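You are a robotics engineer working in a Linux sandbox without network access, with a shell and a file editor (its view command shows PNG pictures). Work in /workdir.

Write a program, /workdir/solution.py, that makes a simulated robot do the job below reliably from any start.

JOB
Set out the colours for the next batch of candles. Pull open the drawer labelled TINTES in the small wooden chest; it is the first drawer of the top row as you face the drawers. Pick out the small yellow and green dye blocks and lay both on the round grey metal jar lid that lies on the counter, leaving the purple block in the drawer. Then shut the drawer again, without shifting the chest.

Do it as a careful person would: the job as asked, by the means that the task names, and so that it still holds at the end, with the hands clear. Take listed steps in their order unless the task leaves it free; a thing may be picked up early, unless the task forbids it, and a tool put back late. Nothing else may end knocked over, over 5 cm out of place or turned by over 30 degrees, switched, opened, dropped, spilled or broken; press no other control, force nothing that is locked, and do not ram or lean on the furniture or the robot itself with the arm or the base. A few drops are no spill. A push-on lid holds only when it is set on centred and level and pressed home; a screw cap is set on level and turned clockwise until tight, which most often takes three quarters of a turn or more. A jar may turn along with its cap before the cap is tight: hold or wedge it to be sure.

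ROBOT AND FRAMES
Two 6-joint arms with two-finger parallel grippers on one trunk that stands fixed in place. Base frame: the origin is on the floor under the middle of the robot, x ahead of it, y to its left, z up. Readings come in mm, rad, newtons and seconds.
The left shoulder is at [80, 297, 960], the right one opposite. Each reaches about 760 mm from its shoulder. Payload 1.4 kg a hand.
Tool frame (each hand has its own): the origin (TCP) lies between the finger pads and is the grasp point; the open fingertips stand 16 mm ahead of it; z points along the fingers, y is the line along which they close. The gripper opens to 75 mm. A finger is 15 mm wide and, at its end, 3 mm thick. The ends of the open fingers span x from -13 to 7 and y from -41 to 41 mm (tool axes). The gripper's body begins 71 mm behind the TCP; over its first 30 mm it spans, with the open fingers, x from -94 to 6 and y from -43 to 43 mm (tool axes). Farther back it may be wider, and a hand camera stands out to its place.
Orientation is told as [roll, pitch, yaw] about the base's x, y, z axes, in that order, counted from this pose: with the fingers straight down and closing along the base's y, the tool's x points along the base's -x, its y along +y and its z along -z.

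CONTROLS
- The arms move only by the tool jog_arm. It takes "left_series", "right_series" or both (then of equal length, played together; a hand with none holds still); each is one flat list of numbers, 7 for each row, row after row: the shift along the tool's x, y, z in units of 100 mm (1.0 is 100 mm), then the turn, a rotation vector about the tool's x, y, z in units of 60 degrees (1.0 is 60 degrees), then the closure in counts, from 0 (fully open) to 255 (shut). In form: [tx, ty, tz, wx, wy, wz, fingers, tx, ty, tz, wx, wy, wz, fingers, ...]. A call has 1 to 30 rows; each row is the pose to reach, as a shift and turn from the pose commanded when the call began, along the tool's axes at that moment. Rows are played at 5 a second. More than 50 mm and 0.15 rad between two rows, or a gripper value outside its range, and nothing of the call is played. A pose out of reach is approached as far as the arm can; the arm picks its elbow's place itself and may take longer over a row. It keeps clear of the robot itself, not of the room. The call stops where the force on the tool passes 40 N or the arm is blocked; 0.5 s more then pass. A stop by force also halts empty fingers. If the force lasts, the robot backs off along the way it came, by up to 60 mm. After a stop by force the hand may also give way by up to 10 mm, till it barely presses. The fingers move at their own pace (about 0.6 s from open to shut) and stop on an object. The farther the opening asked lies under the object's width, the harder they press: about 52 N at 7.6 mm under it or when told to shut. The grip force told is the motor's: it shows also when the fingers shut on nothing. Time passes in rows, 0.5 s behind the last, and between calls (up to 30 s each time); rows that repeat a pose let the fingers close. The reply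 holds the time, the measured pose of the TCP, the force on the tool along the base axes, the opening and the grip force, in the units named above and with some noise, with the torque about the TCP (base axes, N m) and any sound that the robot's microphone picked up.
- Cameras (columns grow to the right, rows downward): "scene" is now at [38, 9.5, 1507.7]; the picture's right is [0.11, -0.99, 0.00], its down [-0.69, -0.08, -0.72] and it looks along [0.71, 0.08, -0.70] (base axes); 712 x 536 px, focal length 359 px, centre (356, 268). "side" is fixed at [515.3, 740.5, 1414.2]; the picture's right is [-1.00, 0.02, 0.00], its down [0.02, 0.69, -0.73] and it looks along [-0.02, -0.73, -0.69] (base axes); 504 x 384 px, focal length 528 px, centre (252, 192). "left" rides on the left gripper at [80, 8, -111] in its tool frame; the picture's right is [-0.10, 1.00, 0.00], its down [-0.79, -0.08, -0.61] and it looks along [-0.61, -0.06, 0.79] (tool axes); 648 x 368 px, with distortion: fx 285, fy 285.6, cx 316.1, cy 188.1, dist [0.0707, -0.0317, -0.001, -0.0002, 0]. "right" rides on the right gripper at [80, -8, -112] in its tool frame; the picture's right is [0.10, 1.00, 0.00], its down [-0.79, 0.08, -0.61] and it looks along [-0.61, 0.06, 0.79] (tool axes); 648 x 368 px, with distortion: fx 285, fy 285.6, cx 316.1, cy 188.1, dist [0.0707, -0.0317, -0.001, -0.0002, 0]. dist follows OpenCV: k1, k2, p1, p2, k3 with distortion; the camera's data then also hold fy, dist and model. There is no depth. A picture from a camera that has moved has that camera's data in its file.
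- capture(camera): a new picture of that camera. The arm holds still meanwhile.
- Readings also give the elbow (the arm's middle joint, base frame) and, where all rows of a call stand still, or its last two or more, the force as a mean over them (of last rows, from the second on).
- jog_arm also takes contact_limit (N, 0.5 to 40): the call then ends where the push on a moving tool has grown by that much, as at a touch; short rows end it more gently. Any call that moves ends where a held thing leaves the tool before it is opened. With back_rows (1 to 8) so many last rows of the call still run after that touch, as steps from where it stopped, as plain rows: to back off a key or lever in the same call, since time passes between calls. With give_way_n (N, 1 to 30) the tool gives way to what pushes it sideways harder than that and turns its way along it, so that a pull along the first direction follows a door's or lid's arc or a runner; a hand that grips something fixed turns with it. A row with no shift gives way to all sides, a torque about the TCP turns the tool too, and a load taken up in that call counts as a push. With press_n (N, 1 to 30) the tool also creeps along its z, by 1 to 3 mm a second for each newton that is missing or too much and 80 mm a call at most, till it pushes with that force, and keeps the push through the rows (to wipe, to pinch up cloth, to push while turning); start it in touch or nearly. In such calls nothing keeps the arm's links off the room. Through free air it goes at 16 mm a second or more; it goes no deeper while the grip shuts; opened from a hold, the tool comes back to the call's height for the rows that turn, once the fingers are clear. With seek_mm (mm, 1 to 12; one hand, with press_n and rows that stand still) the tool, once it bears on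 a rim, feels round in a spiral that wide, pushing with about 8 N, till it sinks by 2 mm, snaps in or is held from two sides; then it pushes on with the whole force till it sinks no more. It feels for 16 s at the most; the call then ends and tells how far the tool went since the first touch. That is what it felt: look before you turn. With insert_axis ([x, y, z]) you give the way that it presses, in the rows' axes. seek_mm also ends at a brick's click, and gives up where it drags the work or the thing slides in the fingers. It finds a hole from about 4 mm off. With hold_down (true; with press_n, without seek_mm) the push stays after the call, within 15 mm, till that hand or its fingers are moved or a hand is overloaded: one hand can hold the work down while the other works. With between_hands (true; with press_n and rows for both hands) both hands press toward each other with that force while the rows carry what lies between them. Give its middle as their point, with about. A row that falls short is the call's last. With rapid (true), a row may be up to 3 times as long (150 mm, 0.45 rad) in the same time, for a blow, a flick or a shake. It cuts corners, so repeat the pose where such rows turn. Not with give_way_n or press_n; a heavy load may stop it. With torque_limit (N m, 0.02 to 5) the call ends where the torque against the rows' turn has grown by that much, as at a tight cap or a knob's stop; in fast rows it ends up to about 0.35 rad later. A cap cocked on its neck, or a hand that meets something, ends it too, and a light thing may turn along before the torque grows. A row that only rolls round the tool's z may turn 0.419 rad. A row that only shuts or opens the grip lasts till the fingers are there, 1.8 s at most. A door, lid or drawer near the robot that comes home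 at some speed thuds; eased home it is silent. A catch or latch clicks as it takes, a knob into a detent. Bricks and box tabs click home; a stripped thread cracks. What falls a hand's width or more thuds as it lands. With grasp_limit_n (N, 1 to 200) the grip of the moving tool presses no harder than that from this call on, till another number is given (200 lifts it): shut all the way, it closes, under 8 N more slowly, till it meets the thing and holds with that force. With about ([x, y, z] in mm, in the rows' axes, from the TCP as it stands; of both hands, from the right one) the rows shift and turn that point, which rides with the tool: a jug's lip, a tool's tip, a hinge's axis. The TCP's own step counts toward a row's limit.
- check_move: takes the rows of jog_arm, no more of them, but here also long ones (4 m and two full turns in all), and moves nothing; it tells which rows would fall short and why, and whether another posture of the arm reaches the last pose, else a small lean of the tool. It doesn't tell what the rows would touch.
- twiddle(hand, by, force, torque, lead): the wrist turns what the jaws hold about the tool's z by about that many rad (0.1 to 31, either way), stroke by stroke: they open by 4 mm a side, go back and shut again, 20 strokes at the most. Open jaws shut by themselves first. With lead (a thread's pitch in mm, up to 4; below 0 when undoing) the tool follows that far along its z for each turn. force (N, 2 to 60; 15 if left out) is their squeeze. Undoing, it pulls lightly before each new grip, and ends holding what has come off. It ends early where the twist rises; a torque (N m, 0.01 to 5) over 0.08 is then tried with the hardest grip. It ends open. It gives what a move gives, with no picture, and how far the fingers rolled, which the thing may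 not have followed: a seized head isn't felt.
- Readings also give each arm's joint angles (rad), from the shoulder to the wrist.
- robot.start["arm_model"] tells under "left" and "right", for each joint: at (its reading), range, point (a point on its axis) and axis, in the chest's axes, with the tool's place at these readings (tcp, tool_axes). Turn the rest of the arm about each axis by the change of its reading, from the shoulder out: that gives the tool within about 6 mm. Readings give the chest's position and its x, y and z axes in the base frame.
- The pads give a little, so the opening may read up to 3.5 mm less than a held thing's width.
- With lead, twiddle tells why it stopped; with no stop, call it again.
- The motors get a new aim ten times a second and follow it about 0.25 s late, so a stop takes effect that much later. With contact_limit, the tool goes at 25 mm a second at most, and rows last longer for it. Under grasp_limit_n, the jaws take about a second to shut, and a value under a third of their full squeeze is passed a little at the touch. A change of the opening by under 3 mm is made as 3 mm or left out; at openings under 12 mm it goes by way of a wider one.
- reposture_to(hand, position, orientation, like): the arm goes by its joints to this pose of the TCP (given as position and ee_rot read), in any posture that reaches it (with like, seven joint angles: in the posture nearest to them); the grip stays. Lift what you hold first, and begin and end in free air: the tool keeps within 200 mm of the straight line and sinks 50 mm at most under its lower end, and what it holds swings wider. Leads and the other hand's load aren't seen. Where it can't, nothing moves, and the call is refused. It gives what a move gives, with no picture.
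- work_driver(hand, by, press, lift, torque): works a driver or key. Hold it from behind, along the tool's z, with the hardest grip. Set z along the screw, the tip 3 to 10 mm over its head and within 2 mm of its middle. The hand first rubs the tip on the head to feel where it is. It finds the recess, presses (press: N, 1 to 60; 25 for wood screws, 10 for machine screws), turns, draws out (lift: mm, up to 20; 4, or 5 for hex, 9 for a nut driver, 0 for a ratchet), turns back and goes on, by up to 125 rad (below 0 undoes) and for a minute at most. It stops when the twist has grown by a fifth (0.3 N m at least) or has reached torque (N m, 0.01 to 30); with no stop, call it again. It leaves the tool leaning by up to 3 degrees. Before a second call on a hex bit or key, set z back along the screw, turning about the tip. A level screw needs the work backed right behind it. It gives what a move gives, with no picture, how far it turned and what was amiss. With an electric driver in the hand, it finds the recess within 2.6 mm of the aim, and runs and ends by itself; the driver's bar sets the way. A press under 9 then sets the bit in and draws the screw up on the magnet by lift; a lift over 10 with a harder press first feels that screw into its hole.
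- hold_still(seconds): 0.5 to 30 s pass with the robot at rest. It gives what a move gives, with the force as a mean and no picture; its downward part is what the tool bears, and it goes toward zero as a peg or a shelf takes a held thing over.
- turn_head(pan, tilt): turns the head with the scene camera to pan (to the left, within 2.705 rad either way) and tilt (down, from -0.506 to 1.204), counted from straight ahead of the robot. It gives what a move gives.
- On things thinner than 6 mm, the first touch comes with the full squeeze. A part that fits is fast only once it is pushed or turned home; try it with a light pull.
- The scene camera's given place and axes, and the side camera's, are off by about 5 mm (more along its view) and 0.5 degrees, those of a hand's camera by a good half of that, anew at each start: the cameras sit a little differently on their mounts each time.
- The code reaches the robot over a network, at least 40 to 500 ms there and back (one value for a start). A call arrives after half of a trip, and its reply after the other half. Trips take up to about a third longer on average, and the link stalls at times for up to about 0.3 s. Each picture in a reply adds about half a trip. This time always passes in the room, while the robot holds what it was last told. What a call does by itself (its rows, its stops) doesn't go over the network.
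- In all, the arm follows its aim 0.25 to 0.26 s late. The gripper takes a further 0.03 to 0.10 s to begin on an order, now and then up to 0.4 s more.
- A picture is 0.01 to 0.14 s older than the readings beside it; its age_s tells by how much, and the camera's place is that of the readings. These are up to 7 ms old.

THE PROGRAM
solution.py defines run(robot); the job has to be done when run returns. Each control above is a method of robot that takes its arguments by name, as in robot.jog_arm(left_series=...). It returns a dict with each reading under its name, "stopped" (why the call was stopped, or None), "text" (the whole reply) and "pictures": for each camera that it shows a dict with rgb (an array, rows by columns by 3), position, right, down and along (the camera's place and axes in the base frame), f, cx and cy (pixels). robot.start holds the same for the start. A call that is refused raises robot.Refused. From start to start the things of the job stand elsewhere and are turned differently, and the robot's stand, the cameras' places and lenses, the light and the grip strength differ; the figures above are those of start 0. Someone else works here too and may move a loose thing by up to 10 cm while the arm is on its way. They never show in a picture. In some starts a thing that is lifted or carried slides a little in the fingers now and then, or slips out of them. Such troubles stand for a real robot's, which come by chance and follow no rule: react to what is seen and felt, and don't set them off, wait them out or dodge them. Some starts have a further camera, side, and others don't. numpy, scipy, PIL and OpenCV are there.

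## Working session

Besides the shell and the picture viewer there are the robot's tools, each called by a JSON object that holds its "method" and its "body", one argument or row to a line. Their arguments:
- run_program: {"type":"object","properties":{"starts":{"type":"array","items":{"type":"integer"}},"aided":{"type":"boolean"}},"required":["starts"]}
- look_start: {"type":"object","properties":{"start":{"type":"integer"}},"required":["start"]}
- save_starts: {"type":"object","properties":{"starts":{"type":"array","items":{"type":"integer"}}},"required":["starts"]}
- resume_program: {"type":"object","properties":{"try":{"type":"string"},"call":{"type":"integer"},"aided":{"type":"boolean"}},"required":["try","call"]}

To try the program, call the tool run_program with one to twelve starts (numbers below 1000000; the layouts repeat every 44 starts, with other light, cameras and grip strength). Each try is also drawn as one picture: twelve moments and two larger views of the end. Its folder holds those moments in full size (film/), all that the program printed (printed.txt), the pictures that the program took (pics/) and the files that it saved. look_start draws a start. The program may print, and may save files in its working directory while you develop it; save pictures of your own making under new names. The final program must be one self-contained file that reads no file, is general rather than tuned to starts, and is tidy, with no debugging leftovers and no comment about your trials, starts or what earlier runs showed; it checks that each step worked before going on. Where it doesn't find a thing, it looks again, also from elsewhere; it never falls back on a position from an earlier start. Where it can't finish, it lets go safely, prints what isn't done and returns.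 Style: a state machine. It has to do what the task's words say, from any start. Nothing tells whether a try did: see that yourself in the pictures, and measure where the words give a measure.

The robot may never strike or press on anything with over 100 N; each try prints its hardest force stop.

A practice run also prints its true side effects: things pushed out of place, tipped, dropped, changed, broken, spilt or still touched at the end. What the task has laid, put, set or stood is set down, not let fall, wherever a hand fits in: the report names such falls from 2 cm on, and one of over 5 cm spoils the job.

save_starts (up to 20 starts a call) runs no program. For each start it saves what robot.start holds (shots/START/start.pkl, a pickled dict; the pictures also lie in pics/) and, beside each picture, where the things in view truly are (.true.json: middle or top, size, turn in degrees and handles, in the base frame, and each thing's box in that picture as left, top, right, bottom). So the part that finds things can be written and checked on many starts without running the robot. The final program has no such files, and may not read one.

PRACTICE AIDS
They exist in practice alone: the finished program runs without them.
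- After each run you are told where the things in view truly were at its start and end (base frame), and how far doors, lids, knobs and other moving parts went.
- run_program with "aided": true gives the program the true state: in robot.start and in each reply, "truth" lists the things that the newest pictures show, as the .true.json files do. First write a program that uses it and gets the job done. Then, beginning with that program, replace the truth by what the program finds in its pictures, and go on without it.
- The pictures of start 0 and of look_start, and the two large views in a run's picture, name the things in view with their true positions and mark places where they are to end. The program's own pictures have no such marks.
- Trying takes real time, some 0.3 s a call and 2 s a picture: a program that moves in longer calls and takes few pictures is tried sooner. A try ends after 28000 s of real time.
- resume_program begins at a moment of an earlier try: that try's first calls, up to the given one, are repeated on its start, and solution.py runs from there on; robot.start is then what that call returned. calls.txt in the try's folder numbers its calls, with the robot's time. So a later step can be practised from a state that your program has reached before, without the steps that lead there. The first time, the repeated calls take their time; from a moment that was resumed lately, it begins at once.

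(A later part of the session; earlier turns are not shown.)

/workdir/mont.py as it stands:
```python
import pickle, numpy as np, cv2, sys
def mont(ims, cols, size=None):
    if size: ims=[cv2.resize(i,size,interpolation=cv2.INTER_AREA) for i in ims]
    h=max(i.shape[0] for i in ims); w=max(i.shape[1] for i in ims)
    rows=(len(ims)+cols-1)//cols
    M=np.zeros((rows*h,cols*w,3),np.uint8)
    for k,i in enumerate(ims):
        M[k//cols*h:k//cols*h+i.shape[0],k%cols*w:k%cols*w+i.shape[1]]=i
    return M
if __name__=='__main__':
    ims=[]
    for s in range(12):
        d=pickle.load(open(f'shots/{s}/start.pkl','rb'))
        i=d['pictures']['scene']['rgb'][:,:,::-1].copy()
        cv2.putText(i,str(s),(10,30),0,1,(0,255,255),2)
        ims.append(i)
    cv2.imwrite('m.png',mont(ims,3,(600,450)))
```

View /workdir/m.png

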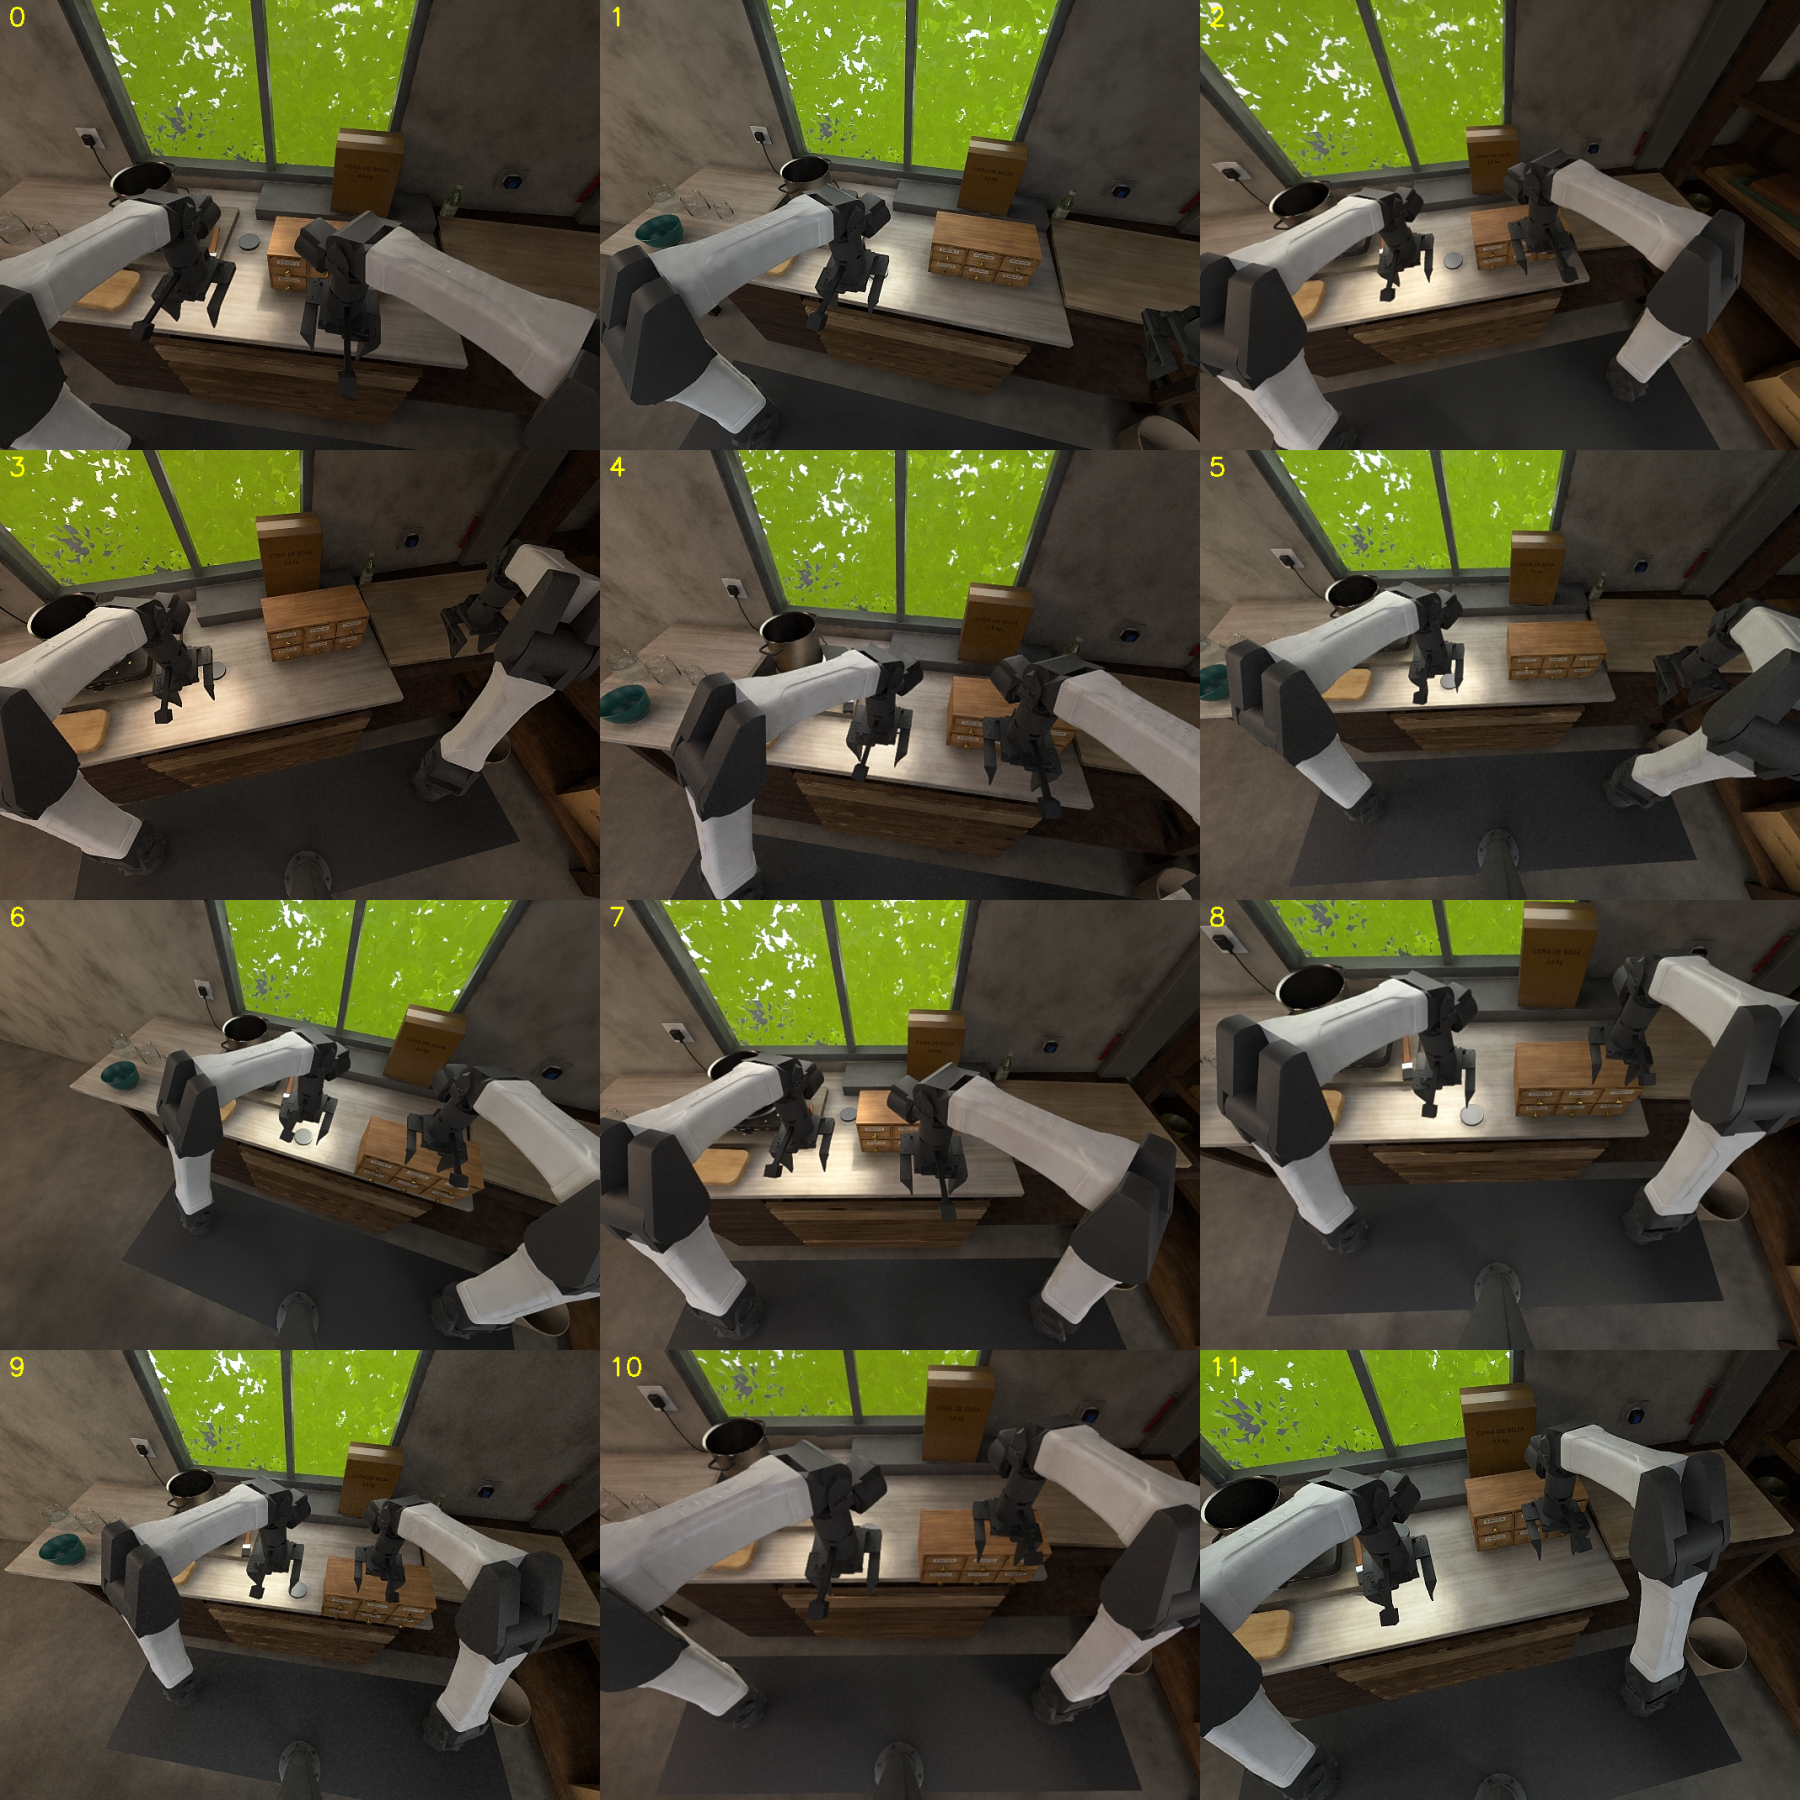

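```bash
cd /workdir; python3 -c "
import pickle,cv2,numpy as np
from mont import mont
ims=[]
for s in [23,35,22,17]:
    d=pickle.load(open(f'shots/{s}/start.pkl','rb'))
    for c in ['scene','right','side']:
        i=d['pictures'][c]['rgb'][:,:,::-1].copy()
        ims.append(i)
cv2.imwrite('m.png',mont(ims,3))
d=pickle.load(open(f'shots/1/start.pkl','rb'))
i=d['pictures']['scene']['rgb'][:,:,::-1][200:400,240:560]
cv2.imwrite('m2.png',cv2.resize(i,None,fx=4,fy=4,interpolation=cv2.INTER_CUBIC))
"; cat shots/3/pics/000_left.true.json; echo; cat shots/38/pics/*.true.json | tr '{' '\n' | grep -i -E "pot|dial"
```

```text
{"time_s": 0.0, "things": [{"name": "dye drawer", "centre": [617.0, -73.0, 830.0], "handles": [[545.0, -73.0, 828.0]], "moves": "slides", "axis": [-1.0, 0.0, 0.0], "now": 0.0, "shut_open": [0.0, 100.0], "box": [96, 249, 153, 296]}, {"name": "metal jar lid", "centre": [567.0, 184.0, 726.0], "size": [74.0, 72.0, 12.0], "yaw": -37.0, "tilt": 0, "foot_top_z": [720.0, 732.0], "box": [316, 184, 363, 223]}, {"name": "flat brush", "centre": [604.0, 330.0, 757.0], "size": [182.0, 36.0, 14.0], "yaw": -170.0, "tilt": 0, "foot_top_z": [750.0, 764.0], "box": [427, 183, 452, 205]}, {"name": "tag drawer", "centre": [617.0, -287.0, 830.0], "handles": [[545.0, -287.0, 828.0]], "moves": "slides", "axis": [-1.0, 0.0, 0.0], "now": 0.0, "shut_open": [0.0, 100.0], "box": [-21, 253, 50, 299]}, {"name": "sundries drawer", "centre": [617.0, -287.0, 753.0], "handles": [[545.0, -287.0, 751.0]], "moves": "slides", "axis": [-1.0, 0.0, 0.0], "now": 0.0, "shut_open": [0.0, 100.0], "box": [-4, 215, 86, 251]}, {"name": "clip drawer", "centre": [617.0, -73.0, 753.0], "handles": [[545.0, -73.0, 751.0]], "moves": "slides", "axis": [-1.0, 0.0, 0.0], "now": 0.0, "shut_open": [0.0, 100.0], "box":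 [131, 208, 195, 247]}, {"name": "black hot plate dial", "centre": [541.0, 525.0, 786.0], "handles": [[534.0, 525.0, 786.0]], "moves": "turns", "axis": [1.0, 0.0, 0.0], "pivot": [549.0, 525.0, 786.0], "now": 0.0, "shut_open": [0.0, 180.0], "box": [608, 200, 647, 223]}, {"name": "long plywood board", "centre": [645.0, -725.0, 729.0], "size": [599.0, 419.0, 18.0], "yaw": -93.0, "tilt": 0, "foot_top_z": [720.0, 738.0], "box": [-21, 205, 10, 264]}]}
"name": "black hot plate dial", "centre": [541.0, 525.0, 786.0], "handles": [[534.0, 525.0, 786.0]], "moves": "turns", "axis": [1.0, 0.0, 0.0], "pivot": [549.0, 525.0, 786.0], "now": 0.0, "shut_open": [0.0, 180.0], "box": [587, 173, 626, 197]}, 
"name": "melting pot", "centre": [670.0, 525.0, 896.0], "size": [174.0, 243.0, 155.0], "yaw": -105.0, "tilt": 0, "foot_top_z": [818.0, 973.0], "box": [517, 233, 653, 381]}]}
"name": "black hot plate dial", "centre": [541.0, 525.0, 786.0], "handles": [[534.0, 525.0, 786.0]], "moves": "turns", "axis": [1.0, 0.0, 0.0], "pivot": [549.0, 525.0, 786.0], "now": 0.0, "shut_open": [0.0, 180.0]}, 
"name": "melting pot", "centre": [670.0, 525.0, 896.0], "size": [174.0, 243.0, 155.0], "yaw": -105.0, "tilt": 0, "foot_top_z": [818.0, 973.0], "box": [649, 315, 652, 328]}]}
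"name": "black hot plate dial", "centre": [541.0, 525.0, 786.0], "handles": [[534.0, 525.0, 786.0]], "moves": "turns", "axis": [1.0, 0.0, 0.0], "pivot": [549.0, 525.0, 786.0], "now": 0.0, "shut_open": [0.0, 180.0], "box": [255, 220, 265, 229]}, 
"name": "melting pot", "centre": [670.0, 525.0, 896.0], "size": [174.0, 243.0, 155.0], "yaw": -105.0, "tilt": 0, "foot_top_z": [818.0, 973.0], "box": [233, 140, 294, 209]}]}
"name": "black hot plate dial", "centre": [541.0, 525.0, 786.0], "handles": [[534.0, 525.0, 786.0]], "moves": "turns", "axis": [1.0, 0.0, 0.0], "pivot": [549.0, 525.0, 786.0], "now": 0.0, "shut_open": [0.0, 180.0], "box": [399, 107, 413, 121]}, 
"name": "melting pot", "centre": [670.0, 525.0, 896.0], "size": [174.0, 243.0, 155.0], "yaw": -105.0, "tilt": 0, "foot_top_z": [818.0, 973.0], "box": [434, 18, 504, 147]}]}
```

View /workdir/m.png

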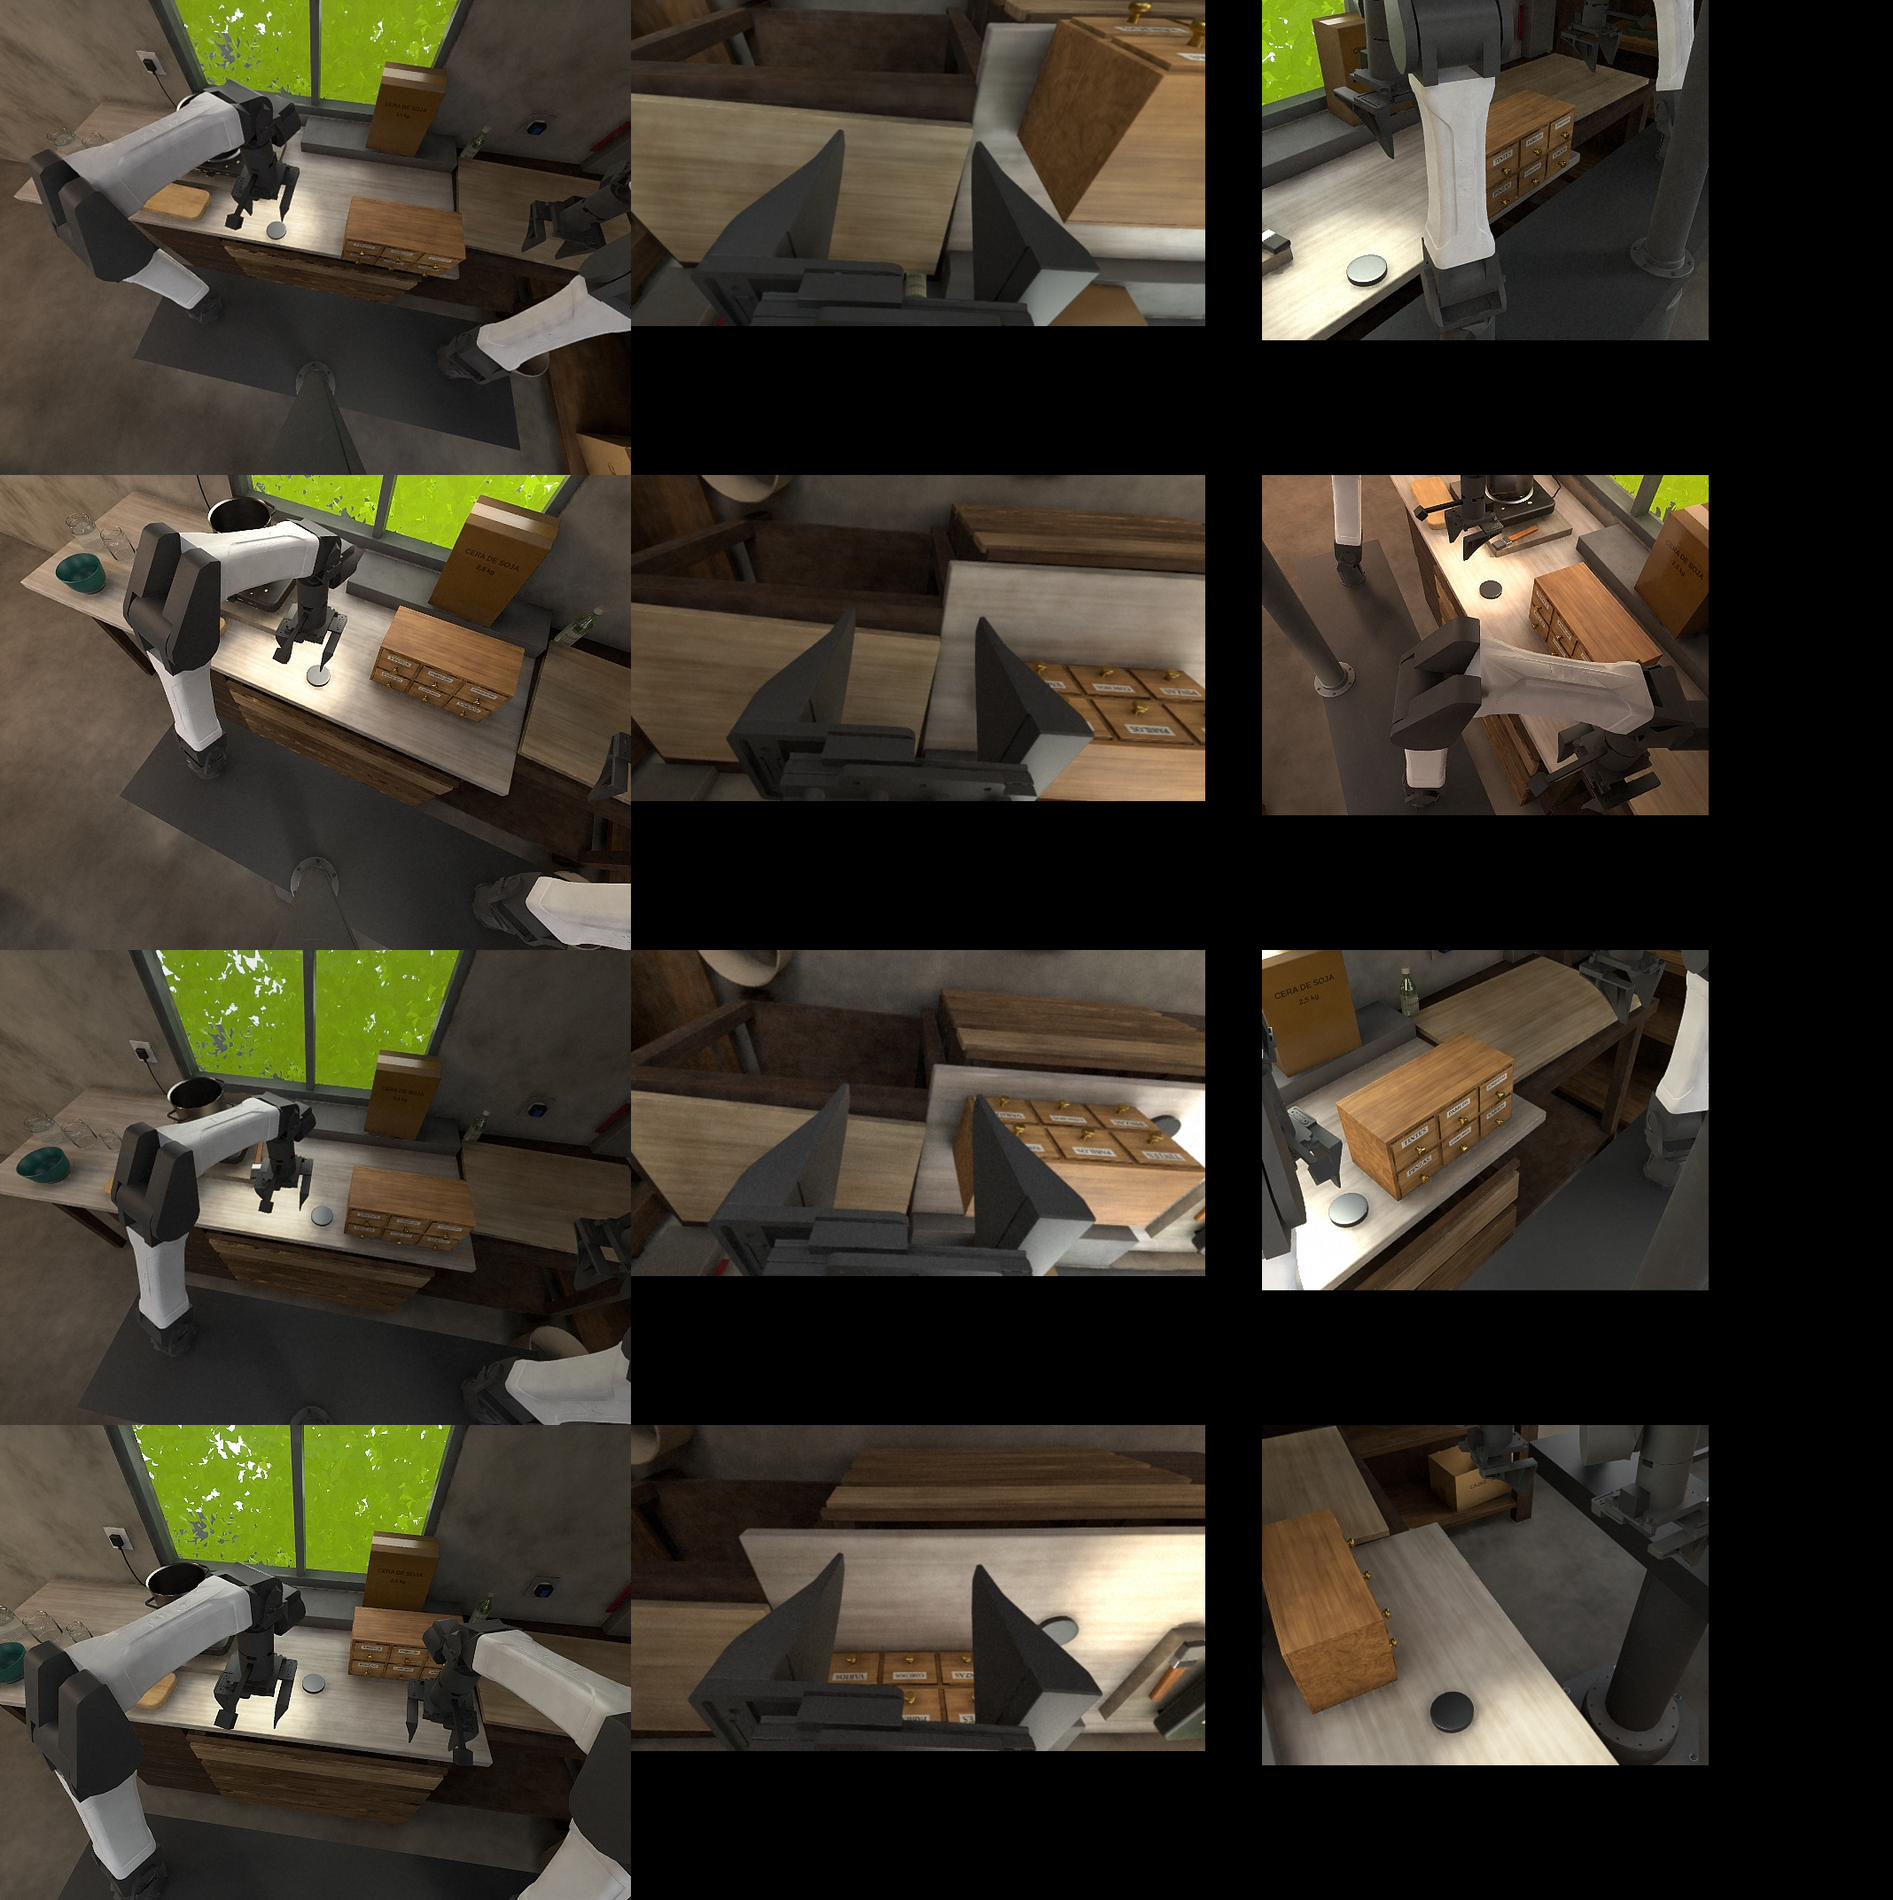

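View /workdir/m2.png

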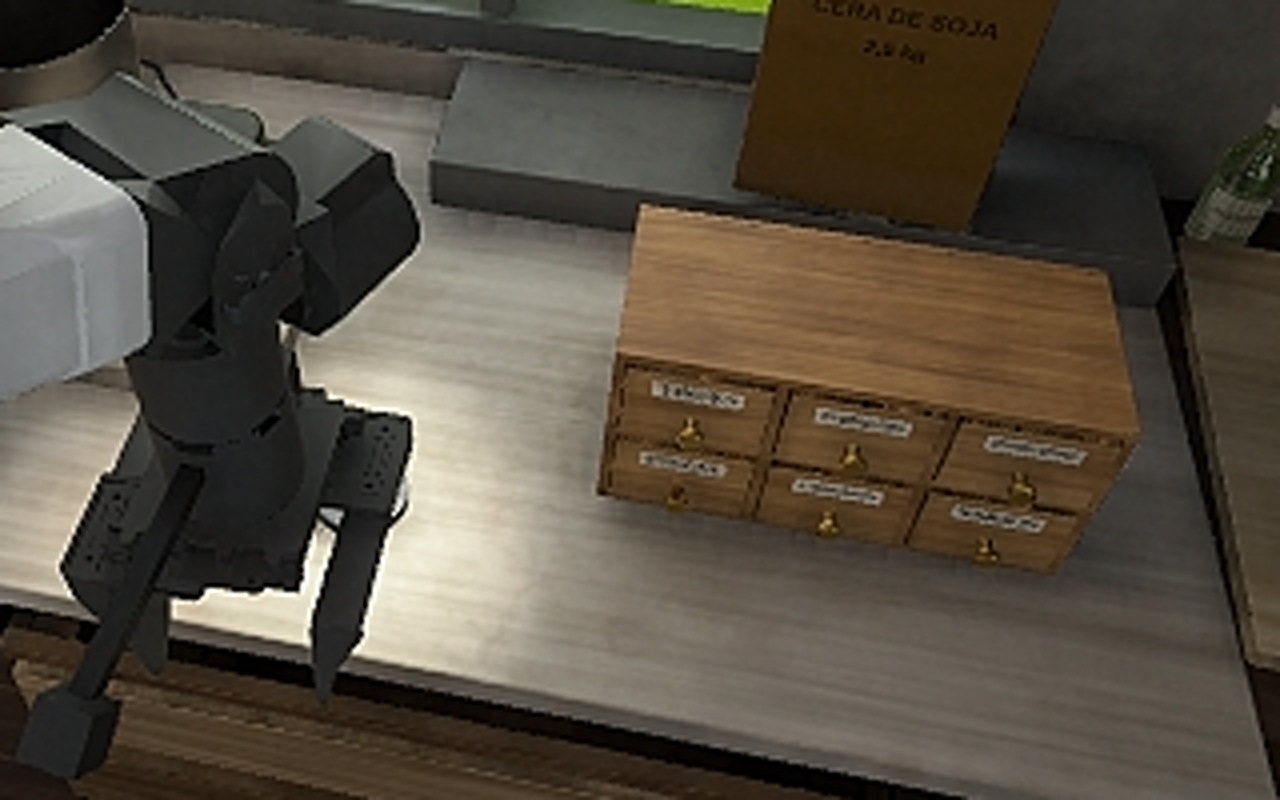

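```bash
cd /workdir; cat > kin.py <<'E'
import numpy as np, pickle
from scipy.spatial.transform import Rotation as Rot
from scipy.optimize import least_squares
R0=np.diag([-1.,1,-1])
def ori(r,p,y): return Rot.from_euler('xyz',[r,p,y],degrees=True).as_matrix()@R0
M=pickle.load(open('/workdir/shots/0/start.pkl','rb'))['arm_model']
IDX=[0,1,3,4,5,6]
def fk(side,q,pts=False):
    m=M[side]; R=np.eye(3); t=np.zeros(3); P=[]
    for k,i in enumerate(IDX):
        a=np.array(m['axis'][i]); p=np.array(m['point'][i])+[0,0,960]
        P.append(R@p+t)
        Ri=Rot.from_rotvec(a/np.linalg.norm(a)*(q[k]-m['at'][i])).as_matrix()
        t=t+R@(p-Ri@p); R=R@Ri
    pos=R@(np.array(m['tcp'])+[0,0,960])+t; Rt=R@np.array(m['tool_axes']).T
    return (pos,Rt,P) if pts else (pos,Rt)
def ik(side,pos,R,q0=None):
    m=M[side]; lo=np.array([m['range'][i][0] for i in IDX]); hi=np.array([m['range'][i][1] for i in IDX])
    if q0 is None: q0=np.array([m['at'][i] for i in IDX])
    def f(q):
        p,Rq=fk(side,q); return np.r_[p-pos,200*Rot.from_matrix(R.T@Rq).as_rotvec()]
    r=least_squares(f,q0,bounds=(lo,hi))
    return r.x,np.linalg.norm(r.fun),np.minimum(r.x-lo,hi-r.x).min()
if __name__=='__main__':
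    for k in [(303,-73),(358,-123),(527,-180),(527,129),(659,-73),(628,-73),(477,19)]:
        for side in ['left','right']:
            out=[]
            for pitch in [-20,-35,-50,-70]:
                o=[]
                for dx in (0,-100):
                    q,e,mg=ik(side,np.array([k[0]+dx,k[1],828.]),ori(0,pitch,0))
                    o.append('%4.0f/%.2f'%(e,mg))
                out.append(' '.join(o))
            print(k,side,' | '.join(out))
    print('lid')
    for k in [(718,278),(722,194),(637,-8),(623,24),(714,142),(670,71),(382,230),(402,68),(415,19)]:
        for side in ['left','right']:
            out=[]
            for pitch in [0,-10,-20,-35]:
                q,e,mg=ik(side,np.array([k[0],k[1],750.]),ori(0,pitch,0))
                out.append('%4.0f/%.2f'%(e,mg))
            print(k,side,' | '.join(out))
E
python3 kin.py
```

```text
(303, -73) left    0/0.76    0/0.78 |    0/0.99    0/0.76 |    0/0.74    0/0.67 |    0/0.40    0/0.31
(303, -73) right    0/0.93    0/0.70 |    0/0.73    0/0.59 |    0/0.56    0/0.51 |    0/0.36    0/0.31
(358, -123) left    0/0.52    0/0.64 |    0/0.83    0/0.81 |    0/0.77    0/0.69 |    0/0.46    0/0.34
(358, -123) right    0/0.97    0/0.65 |    0/0.72    0/0.47 |    0/0.50    0/0.31 |    0/0.27    0/0.14
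(527, -180) left   73/0.21   34/0.21 |   45/0.21   10/0.21 |   19/0.21    0/0.74 |    0/0.65    0/0.52
(527, -180) right    0/0.87    0/1.08 |    0/1.30    0/0.84 |    0/0.99    0/0.58 |    0/0.55    0/0.33
(527, 129) left    0/0.80    0/1.03 |    0/1.27    0/0.95 |    0/1.09    0/0.69 |    0/0.63    0/0.45
(527, 129) right   49/0.20    9/0.20 |   20/0.20    0/0.72 |    0/0.64    0/0.83 |    0/0.69    0/0.55
(659, -73) left   92/0.21   41/0.21 |   59/0.21    9/0.21 |   27/0.21    0/0.93 |    0/0.65    0/0.79
(659, -73) right   48/0.20    0/0.54 |   11/0.20    0/1.10 |    0/0.98    0/1.15 |    0/1.04    0/0.80
(628, -73) left   75/0.21   26/0.21 |   42/0.21    0/0.56 |   11/0.21    0/0.96 |    0/0.85    0/0.75
(628, -73) right   30/0.20    0/0.69 |    0/0.61    0/1.17 |    0/1.12    0/1.12 |    0/0.95    0/0.74
(477, 19) left    0/0.73    0/0.91 |    0/1.15    0/1.10 |    0/1.00    0/0.89 |    0/0.80    0/0.61
(477, 19) right    0/0.61    0/0.83 |    0/1.05    0/1.07 |    0/0.96    0/0.85 |    0/0.75    0/0.57
lid
(718, 278) left  106/0.21 |   79/0.21 |   53/0.21 |   14/0.21
(718, 278) right  248/0.20 |  230/0.20 |  213/0.20 |  189/0.20
(722, 194) left  113/0.21 |   87/0.21 |   61/0.21 |   23/0.21
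(722, 194) right  213/0.20 |  193/0.20 |  174/0.20 |  147/0.20
(637, -8) left  100/0.21 |   76/0.21 |   53/0.21 |   19/0.21
(637, -8) right   96/0.20 |   72/0.20 |   48/0.20 |   13/0.20
(623, 24) left   83/0.21 |   59/0.21 |   35/0.21 |    0/0.29
(623, 24) right   97/0.20 |   73/0.20 |   50/0.20 |   17/0.20
(714, 142) left  115/0.21 |   89/0.21 |   63/0.21 |   25/0.21
(714, 142) right  188/0.20 |  167/0.20 |  146/0.20 |  117/0.20
(670, 71) left  100/0.21 |   75/0.21 |   50/0.21 |   13/0.21
(670, 71) right  138/0.20 |  115/0.20 |   93/0.20 |   61/0.20
(382, 230) left    0/0.96 |    0/0.97 |    0/0.78 |    0/0.51
(382, 230) right   69/0.20 |   54/0.20 |   40/0.20 |   21/0.20
(402, 68) left    0/0.73 |    0/0.98 |    0/1.22 |    0/0.96
(402, 68) right    0/0.24 |    0/0.62 |    0/0.87 |    0/1.06
(415, 19) left    0/0.58 |    0/0.85 |    0/1.09 |    0/1.13
(415, 19) right    0/0.46 |    0/0.75 |    0/1.00 |    0/1.10
```

```bash
cd /workdir; cat > lay.py <<'E'
import json,glob,numpy as np
def layout(s):
    T={}
    for f in glob.glob(f'/workdir/shots/{s%44}/pics/*.true.json'):
        for t in json.load(open(f))['things']: T[t['name']]=t
    return np.array(T['dye drawer']['handles'][0]),np.array(T['metal jar lid']['centre'])
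E
cat > reach.py <<'E'
from kin import *
from lay import layout
def minp(side,p,yaw):
    for pitch in range(0,-80,-5):
        q,e,mg=ik(side,p,ori(0,pitch,yaw))
        if e<1 and q[2]>0.45: return pitch
    return None
print(ik('left',np.array([722,194,750.]),ori(0,-50,-10)))
for s in range(44):
    k,l=layout(s)
    b=k+[-100+18+50,0,-15]
    ya=np.degrees(np.arctan2(b[1]-300,b[0]-60)); yl=np.degrees(np.arctan2(l[1]-300,l[0]-60))
    l=l+[0,0,25]
    print(s,k,'drawer L yaw0',minp('left',b,0),'L radial %.0f'%ya,minp('left',b,ya),'R',minp('right',b,0),'| lid',l,'L',minp('left',l,yl),'R',minp('right',l,np.degrees(np.arctan2(l[1]+300,l[0]-60))))
E
python3 reach.py
```

```text
(array([ 0.1560118 ,  1.33455929,  0.81452032,  0.11996753,  1.55659591,
       -0.01189432]), np.float64(6.923467601752515e-13), np.float64(0.7249307070937159))
0 [527. 111. 828.] drawer L yaw0 0 L radial -23 0 R -35 | lid [718. 278. 751.] L -45 R None
1 [577. -24. 828.] drawer L yaw0 -30 L radial -34 -25 R -20 | lid [556. 206. 751.] L -5 R -60
2 [470. -73. 828.] drawer L yaw0 -15 L radial -45 -15 R 0 | lid [545.  72. 751.] L -15 R -30
3 [545. -73. 828.] drawer L yaw0 -30 L radial -39 -25 R -10 | lid [567. 184. 751.] L -10 R -55
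4 [ 492. -123.  828.] drawer L yaw0 -35 L radial -47 -25 R 0 | lid [564.  87. 751.] L -15 R -40
5 [ 459. -123.  828.] drawer L yaw0 -25 L radial -49 -20 R 0 | lid [481. 165. 751.] L 0 R -35
6 [ 358. -123.  828.] drawer L yaw0 0 L radial -58 -5 R 0 | lid [464. 151. 751.] L 0 R -30
7 [527.  70. 828.] drawer L yaw0 -5 L radial -28 -5 R -25 | lid [722. 194. 751.] L -45 R None
8 [ 378. -123.  828.] drawer L yaw0 -5 L radial -56 -10 R 0 | lid [402.  68. 751.] L 0 R -5
9 [352. -73. 828.] drawer L yaw0 0 L radial -55 0 R 0 | lid [459.  83. 751.] L 0 R -20
10 [ 394. -123.  828.] drawer L yaw0 -10 L radial -54 -10 R 0 | lid [605. 101. 751.] L -25 R -50
11 [ 559. -123.  828.] drawer L yaw0 -45 L radial -42 -40 R -5 | lid [704. 173. 751.] L -45 R None
12 [478. -73. 828.] drawer L yaw0 -15 L radial -44 -15 R 0 | lid [457.  93. 751.] L 0 R -20
13 [527.  80. 828.] drawer L yaw0 -5 L radial -27 -5 R -30 | lid [704. 281. 751.] L -40 R None
14 [493. -73. 828.] drawer L yaw0 -20 L radial -43 -20 R 0 | lid [525.  48. 751.] L -10 R -25
15 [446. -73. 828.] drawer L yaw0 -10 L radial -46 -10 R 0 | lid [589. 120. 751.] L -20 R -50
16 [382. -73. 828.] drawer L yaw0 0 L radial -52 0 R 0 | lid [457. 102. 751.] L 0 R -20
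17 [659. -73. 828.] drawer L yaw0 -60 L radial -33 -50 R -35 | lid [620.  90. 751.] L -30 R -50
18 [489. -73. 828.] drawer L yaw0 -20 L radial -43 -20 R 0 | lid [658. 134. 751.] L -35 R -75
19 [527.  45. 828.] drawer L yaw0 -5 L radial -30 -10 R -20 | lid [584. 206. 751.] L -15 R -70
20 [ 406. -123.  828.] drawer L yaw0 -15 L radial -53 -15 R 0 | lid [461. 128. 751.] L 0 R -25
21 [ 527. -180.  828.] drawer L yaw0 -60 L radial -48 -40 R 0 | lid [637.  -8. 751.] L -40 R -40
22 [409. -73. 828.] drawer L yaw0 0 L radial -50 -5 R 0 | lid [476.  62. 751.] L 0 R -15
23 [303. -73. 828.] drawer L yaw0 0 L radial -61 0 R 0 | lid [382. 230. 751.] L 0 R -35
24 [527.  41. 828.] drawer L yaw0 -10 L radial -31 -10 R -20 | lid [703. 167. 751.] L -45 R None
25 [ 431. -123.  828.] drawer L yaw0 -20 L radial -51 -15 R 0 | lid [415.  19. 751.] L 0 R 0
26 [527.  52. 828.] drawer L yaw0 -5 L radial -30 -5 R -25 | lid [647. 277. 751.] L -25 R None
27 [570. -73. 828.] drawer L yaw0 -35 L radial -38 -30 R -15 | lid [692. 197. 751.] L -40 R None
28 [527. -58. 828.] drawer L yaw0 -25 L radial -39 -20 R -5 | lid [490. 151. 751.] L 0 R -35
29 [602. -23. 828.] drawer L yaw0 -35 L radial -32 -30 R -30 | lid [677. 215. 751.] L -35 R None
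30 [611. -23. 828.] drawer L yaw0 -35 L radial -32 -35 R -30 | lid [573. 153. 751.] L -15 R -50
31 [628. -73. 828.] drawer L yaw0 -50 L radial -35 -45 R -25 | lid [631. 196. 751.] L -25 R None
32 [391. -73. 828.] drawer L yaw0 0 L radial -51 0 R 0 | lid [484. 143. 751.] L 0 R -30
33 [478. -73. 828.] drawer L yaw0 -15 L radial -44 -15 R 0 | lid [524. 135. 751.] L -5 R -40
34 [ 398. -123.  828.] drawer L yaw0 -10 L radial -54 -10 R 0 | lid [623.  24. 751.] L -35 R -40
35 [477.  19. 828.] drawer L yaw0 0 L radial -36 0 R -5 | lid [436. 220. 751.] L 0 R -40
36 [527. 129. 828.] drawer L yaw0 0 L radial -21 0 R -40 | lid [646. 251. 751.] L -25 R None
37 [338. -73. 828.] drawer L yaw0 0 L radial -57 0 R 0 | lid [537.  87. 751.] L -10 R -30
38 [477.  -2. 828.] drawer L yaw0 0 L radial -38 -5 R 0 | lid [492. 186. 751.] L 0 R -40
39 [489. -73. 828.] drawer L yaw0 -20 L radial -43 -20 R 0 | lid [591. 183. 751.] L -15 R -65
40 [497. -73. 828.] drawer L yaw0 -20 L radial -43 -20 R 0 | lid [623.  91. 751.] L -30 R -50
41 [557. -23. 828.] drawer L yaw0 -25 L radial -35 -25 R -15 | lid [711. 178. 751.] L -45 R None
42 [577. -65. 828.] drawer L yaw0 -35 L radial -37 -30 R -15 | lid [714. 142. 751.] L -50 R None
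43 [597. -73. 828.] drawer L yaw0 -45 L radial -36 -35 R -20 | lid [670.  71. 751.] L -40 R -60
```

```bash
cd /workdir; cat > lib0.py <<'E'
import numpy as np, cv2, pickle
from scipy.spatial.transform import Rotation as Rot
np.set_printoptions(precision=1,suppress=True,linewidth=200)
R0=np.diag([-1.,1,-1])
def ori(r,p,y): return Rot.from_euler('xyz',[r,p,y],degrees=True).as_matrix()@R0
def eul(R): return Rot.from_matrix(R@R0).as_euler('xyz',degrees=True)
class Bot:
    def __init__(s,robot):
        s.r=robot; s.last=robot.start; s.log=[]; s.truth={}
        s.st=dict(robot.start); s.grip={'left':0,'right':0}
        s.note(robot.start,'start')
        s.cmd={h:s.pose(h) for h in('left','right')}
    def note(s,rep,tag):
        s.last=rep; s.st.update(rep)
        tr=rep.get('truth')
        if tr:
            if isinstance(tr,dict): tr=tr.get('things',[])
            for t in tr: s.truth[t['name']]=t
        s.log.append((tag,{k:v for k,v in rep.items()}))
        return rep
    def pose(s,h): return np.array(s.st[h+'_position'],float),Rot.from_euler('xyz',s.st[h+'_ee_rot']).as_matrix()@R0
    def go(s,h,p,R=None,grip=None,step=30,rstep=0.12,hold=0,**kw):
        p0,Ra=s.cmd[h]
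        if R is None: R=Ra
        if p is None: p=p0
        p=np.array(p,float)
        if grip is not None: s.grip[h]=grip
        d=Ra.T@(p-p0); w=Rot.from_matrix(Ra.T@R).as_rotvec()
        n=int(max(1,np.ceil(np.linalg.norm(d)/step),np.ceil(np.linalg.norm(w)/rstep))); n=min(n,30-hold)
        rows=[]
        for k in list(range(1,n+1))+[n]*hold: rows+=list(d*k/n/100)+list(w*k/n/(np.pi/3))+[s.grip[h]]
        rep=s.note(s.r.jog_arm(**{h+'_series':[float(x) for x in rows]},**kw),('go',h,p,R))
        s.cmd[h]=(p,R)
        pm,Rm=s.pose(h)
        print(h,'cmd',p,eul(R),'err',pm-p,np.degrees(Rot.from_matrix(Rm@R.T).as_rotvec()),'F',rep[h+'_force'],'gap',rep[h+'_finger_gap'],rep[h+'_finger_force'],'t',rep['t'],rep['stopped'],list(rep.get('pictures',{})))
        if rep['stopped']: s.cmd[h]=(pm,Rm); print(rep['text'])
        return rep
    def cap(s,c):
        return s.note(s.r.capture(camera=c),('cap',c))['pictures'][c]
    def head(s,pan,tilt): return s.note(s.r.turn_head(pan=pan,tilt=tilt),'head')
    def save(s): pickle.dump(s.log,open('log.pkl','wb'))
E
cat > e1.py <<'E'
def run(robot):
    b=Bot(robot)
    try:
        print(robot.start.get('truth'))
        k=np.array(b.truth['dye drawer']['handles'][0])
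        b.go('left',[330,330,1000],ori(0,0,0))
        print(b.last['text'])
        b.go('right',[300,-400,1000],ori(0,0,0))
        b.head(0,0.95); print(b.last['text'])
        b.cap('scene'); print(b.last['text'])
        b.go('right',[k[0]-150,k[1],950],ori(0,-45,0))
        b.go('right',[k[0]-120,k[1],850],ori(0,-45,0)); b.cap('right')
        b.go('right',[k[0]-60,k[1],835],ori(0,-45,0),grip=128); b.cap('right')
        b.go('right',[k[0]-30,k[1],835],ori(0,-45,0),grip=160); b.cap('right'); b.cap('scene'); b.cap('side')
        b.go('left',[k[0]-90,k[1]+190,900],ori(0,-30,-90)); b.cap('left')
        b.go('left',[k[0]-90,k[1]+160,850],ori(0,-45,-90)); b.cap('left')
        b.go('right',None,grip=255,hold=3); b.cap('right'); b.cap('left')
    finally: b.save()
E
cat lib0.py e1.py > solution.py
```

```text
(no output)
```

{"method": "run_program", "body": {
  "starts": [2],
  "aided": true
}}

```text
start 2: the program ran to its end; ended at 20 s after 20 calls; force stops 0; side effects: none; picture: runs/004_start2/film.png
truly, at the start (base frame, mm): dye drawer middle [542.0, -73.0, 830.0], slid to 0.0 (shut 0.0, open 100.0); metal jar lid middle [545.0, 72.0, 726.0], turned 44.0 degrees; wick drawer middle [542.0, -180.0, 830.0], slid to 0.0 (shut 0.0, open 100.0); tag drawer middle [542.0, -287.0, 830.0], slid to 0.0 (shut 0.0, open 100.0); clip drawer middle [542.0, -73.0, 753.0], slid to 0.0 (shut 0.0, open 100.0); small drawer chest middle [563.0, -180.0, 801.0], turned -90.0 degrees; cork drawer middle [542.0, -180.0, 753.0], slid to 0.0 (shut 0.0, open 100.0); flat brush middle [654.0, 329.0, 757.0], turned -170.0 degrees; sundries drawer middle [542.0, -287.0, 753.0], slid to 0.0 (shut 0.0, open 100.0)
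truly, at the end (base frame, mm): dye drawer middle [542.0, -73.0, 830.0], slid to 0.0 (shut 0.0, open 100.0); metal jar lid middle [545.0, 72.0, 726.0], turned 44.0 degrees; clip drawer middle [542.0, -73.0, 753.0], slid to 0.0 (shut 0.0, open 100.0); wick drawer middle [542.0, -180.0, 830.0], slid to 0.0 (shut 0.0, open 100.0); cork drawer middle [542.0, -180.0, 753.0], slid to 0.0 (shut 0.0, open 100.0); small drawer chest middle [563.0, -180.0, 801.0], turned -90.0 degrees; tag drawer middle [542.0, -287.0, 830.0], slid to 0.0 (shut 0.0, open 100.0); sundries drawer middle [542.0, -287.0, 753.0], slid to 0.0 (shut 0.0, open 100.0); flat brush middle [654.0, 329.0, 757.0], turned -170.0 degrees
truly, parts that move: dye drawer slides from 0 (shut) to 100 (open) mm: 0 at the start, 0 to 0 on the way, 0 at the end; wick drawer slides from 0 (shut) to 100 (open) mm: 0 at the start, 0 to 0 on the way, 0 at the end; tag drawer slides from 0 (shut) to 100 (open) mm: 0 at the start, 0 to 0 on the way, 0 at the end; clip drawer slides from 0 (shut) to 100 (open) mm: 0 at the start, 0 to 0 on the way, 0 at the end; cork drawer slides from 0 (shut) to 100 (open) mm: 0 at the start, 0 to 0 on the way, 0 at the end; sundries drawer slides from 0 (shut) to 100 (open) mm: 0 at the start, 0 to 0 on the way, 0 at the end; black hot plate dial turns from 0 (shut) to 180 (open) degrees: 0 at the start, 0 to 0 on the way, 0 at the end
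96.7]
left_ee_rot: [0.009, 0.017, 0.003]
left_force: [2.7, -1.3, -1.4]
left_ft_torque: [0.07, -0.03, 0.04]
left_finger_gap: 75.1
left_finger_force: 0.0
left_joint angles: [-0.091, 0.182, 0.0, 1.564, 1.414, 1.581, -0.087]
left_elbow: [127.1, 306.0, 1219.8]
right_position: [292.4, -161.4, 1017.4]
right_ee_rot: [0.007, -0.004, -0.002]
right_force: [-1.0, -1.0, -0.8]
right_ft_torque: [-0.02, -0.03, 0.03]
right_finger_gap: 75.1
right_finger_force: 0.1
right_joint angles: [0.461, 0.145, 0.0, 1.52, 1.471, 1.566, 0.463]
right_elbow: [111.8, -274.3, 1221.1]
left joints allow a turn about the tool's z of: [2.094, -2.269]
chest position: [0.0, -0.1, 960.2]
chest axes: [[1.0, 0.0, 0.0], [0.0, 1.0, 0.0], [0.0, 0.0, 1.0]]
head pan, tilt: [-0.188, 0.853]
right cmd [ 300. -400. 1000.] [0. 0. 0.] err [-3.2  1.2  0.8] [-0.2  0.4 -0.3] F [-4.6, 1.9, -1.9] gap 75.1 0.1 t 4.2 None []
t: 5.3
left_position: [329.8, 330.4, 997.6]
left_ee_rot: [0.005, 0.012, 0.005]
left_force: [1.7, -0.4, -0.6]
left_ft_torque: [0.07, 0.0, 0.07]
left_finger_gap: 75.1
left_finger_force: 0.0
left_joint angles: [-0.094, 0.176, 0.0, 1.564, 1.412, 1.578, -0.089]
left_elbow: [126.2, 306.1, 1220.0]
right_position: [296.9, -398.9, 1000.9]
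right_ee_rot: [-0.003, 0.007, -0.007]
right_force: [-2.6, 1.1, -2.2]
right_ft_torque: [-0.01, 0.06, -0.04]
right_finger_gap: 75.1
right_finger_force: 0.0
right_joint angles: [-0.335, 0.105, 0.0, 1.634, 1.408, 1.578, -0.33]
right_elbow: [105.1, -316.0, 1222.9]
chest position: [0.0, -0.1, 960.2]
chest axes: [[1.0, 0.0, 0.0], [0.0, 1.0, 0.0], [0.0, 0.0, 1.0]]
head pan, tilt: [-0.002, 0.949]
taken
right cmd [320. -73. 950.] [  0. -45.   0.] err [-2.7 -4.2 -1.2] [-0.4  0.7  0.4] F [-0.2, -3.4, 0.1] gap 75.1 0.1 t 8.4 None []
right cmd [350. -73. 850.] [  0. -45.   0.] err [1.1 1.3 4.8] [ 0.4 -0.5 -0.1] F [-1.1, -0.2, 2.8] gap 75.1 0.1 t 9.8 None []
right cmd [410. -73. 835.] [  0. -45.   0.] err [-2.7 -1.9  1.8] [-0.2 -0.  -0.3] F [-4.0, -2.5, 0.3] gap 37.1 0.1 t 11.1 None []
right cmd [440. -73. 835.] [  0. -45.   0.] err [-0.8 -0.3  3.5] [ 0.2 -0.5 -0.1] F [-3.8, -2.4, 0.9] gap 27.9 0.1 t 12.4 None []
left cmd [380. 117. 900.] [  0. -30. -90.] err [-1.6  3.6  0.7] [0.3 0.1 0.8] F [0.1, -0.4, 1.5] gap 75.1 0.1 t 16.1 None []
left cmd [380.  87. 850.] [ -0. -45. -90.] err [1.4 0.  1.8] [ 0.3 -0.5 -0.1] F [-4.6, 0.0, 0.5] gap 75.1 0.1 t 17.6 None []
right cmd [440. -73. 835.] [  0. -45.   0.] err [-0.7  0.3  3.7] [ 0.2 -0.5 -0.1] F [-3.0, -2.0, 0.9] gap 0.0 42.6 t 19.3 None []
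```

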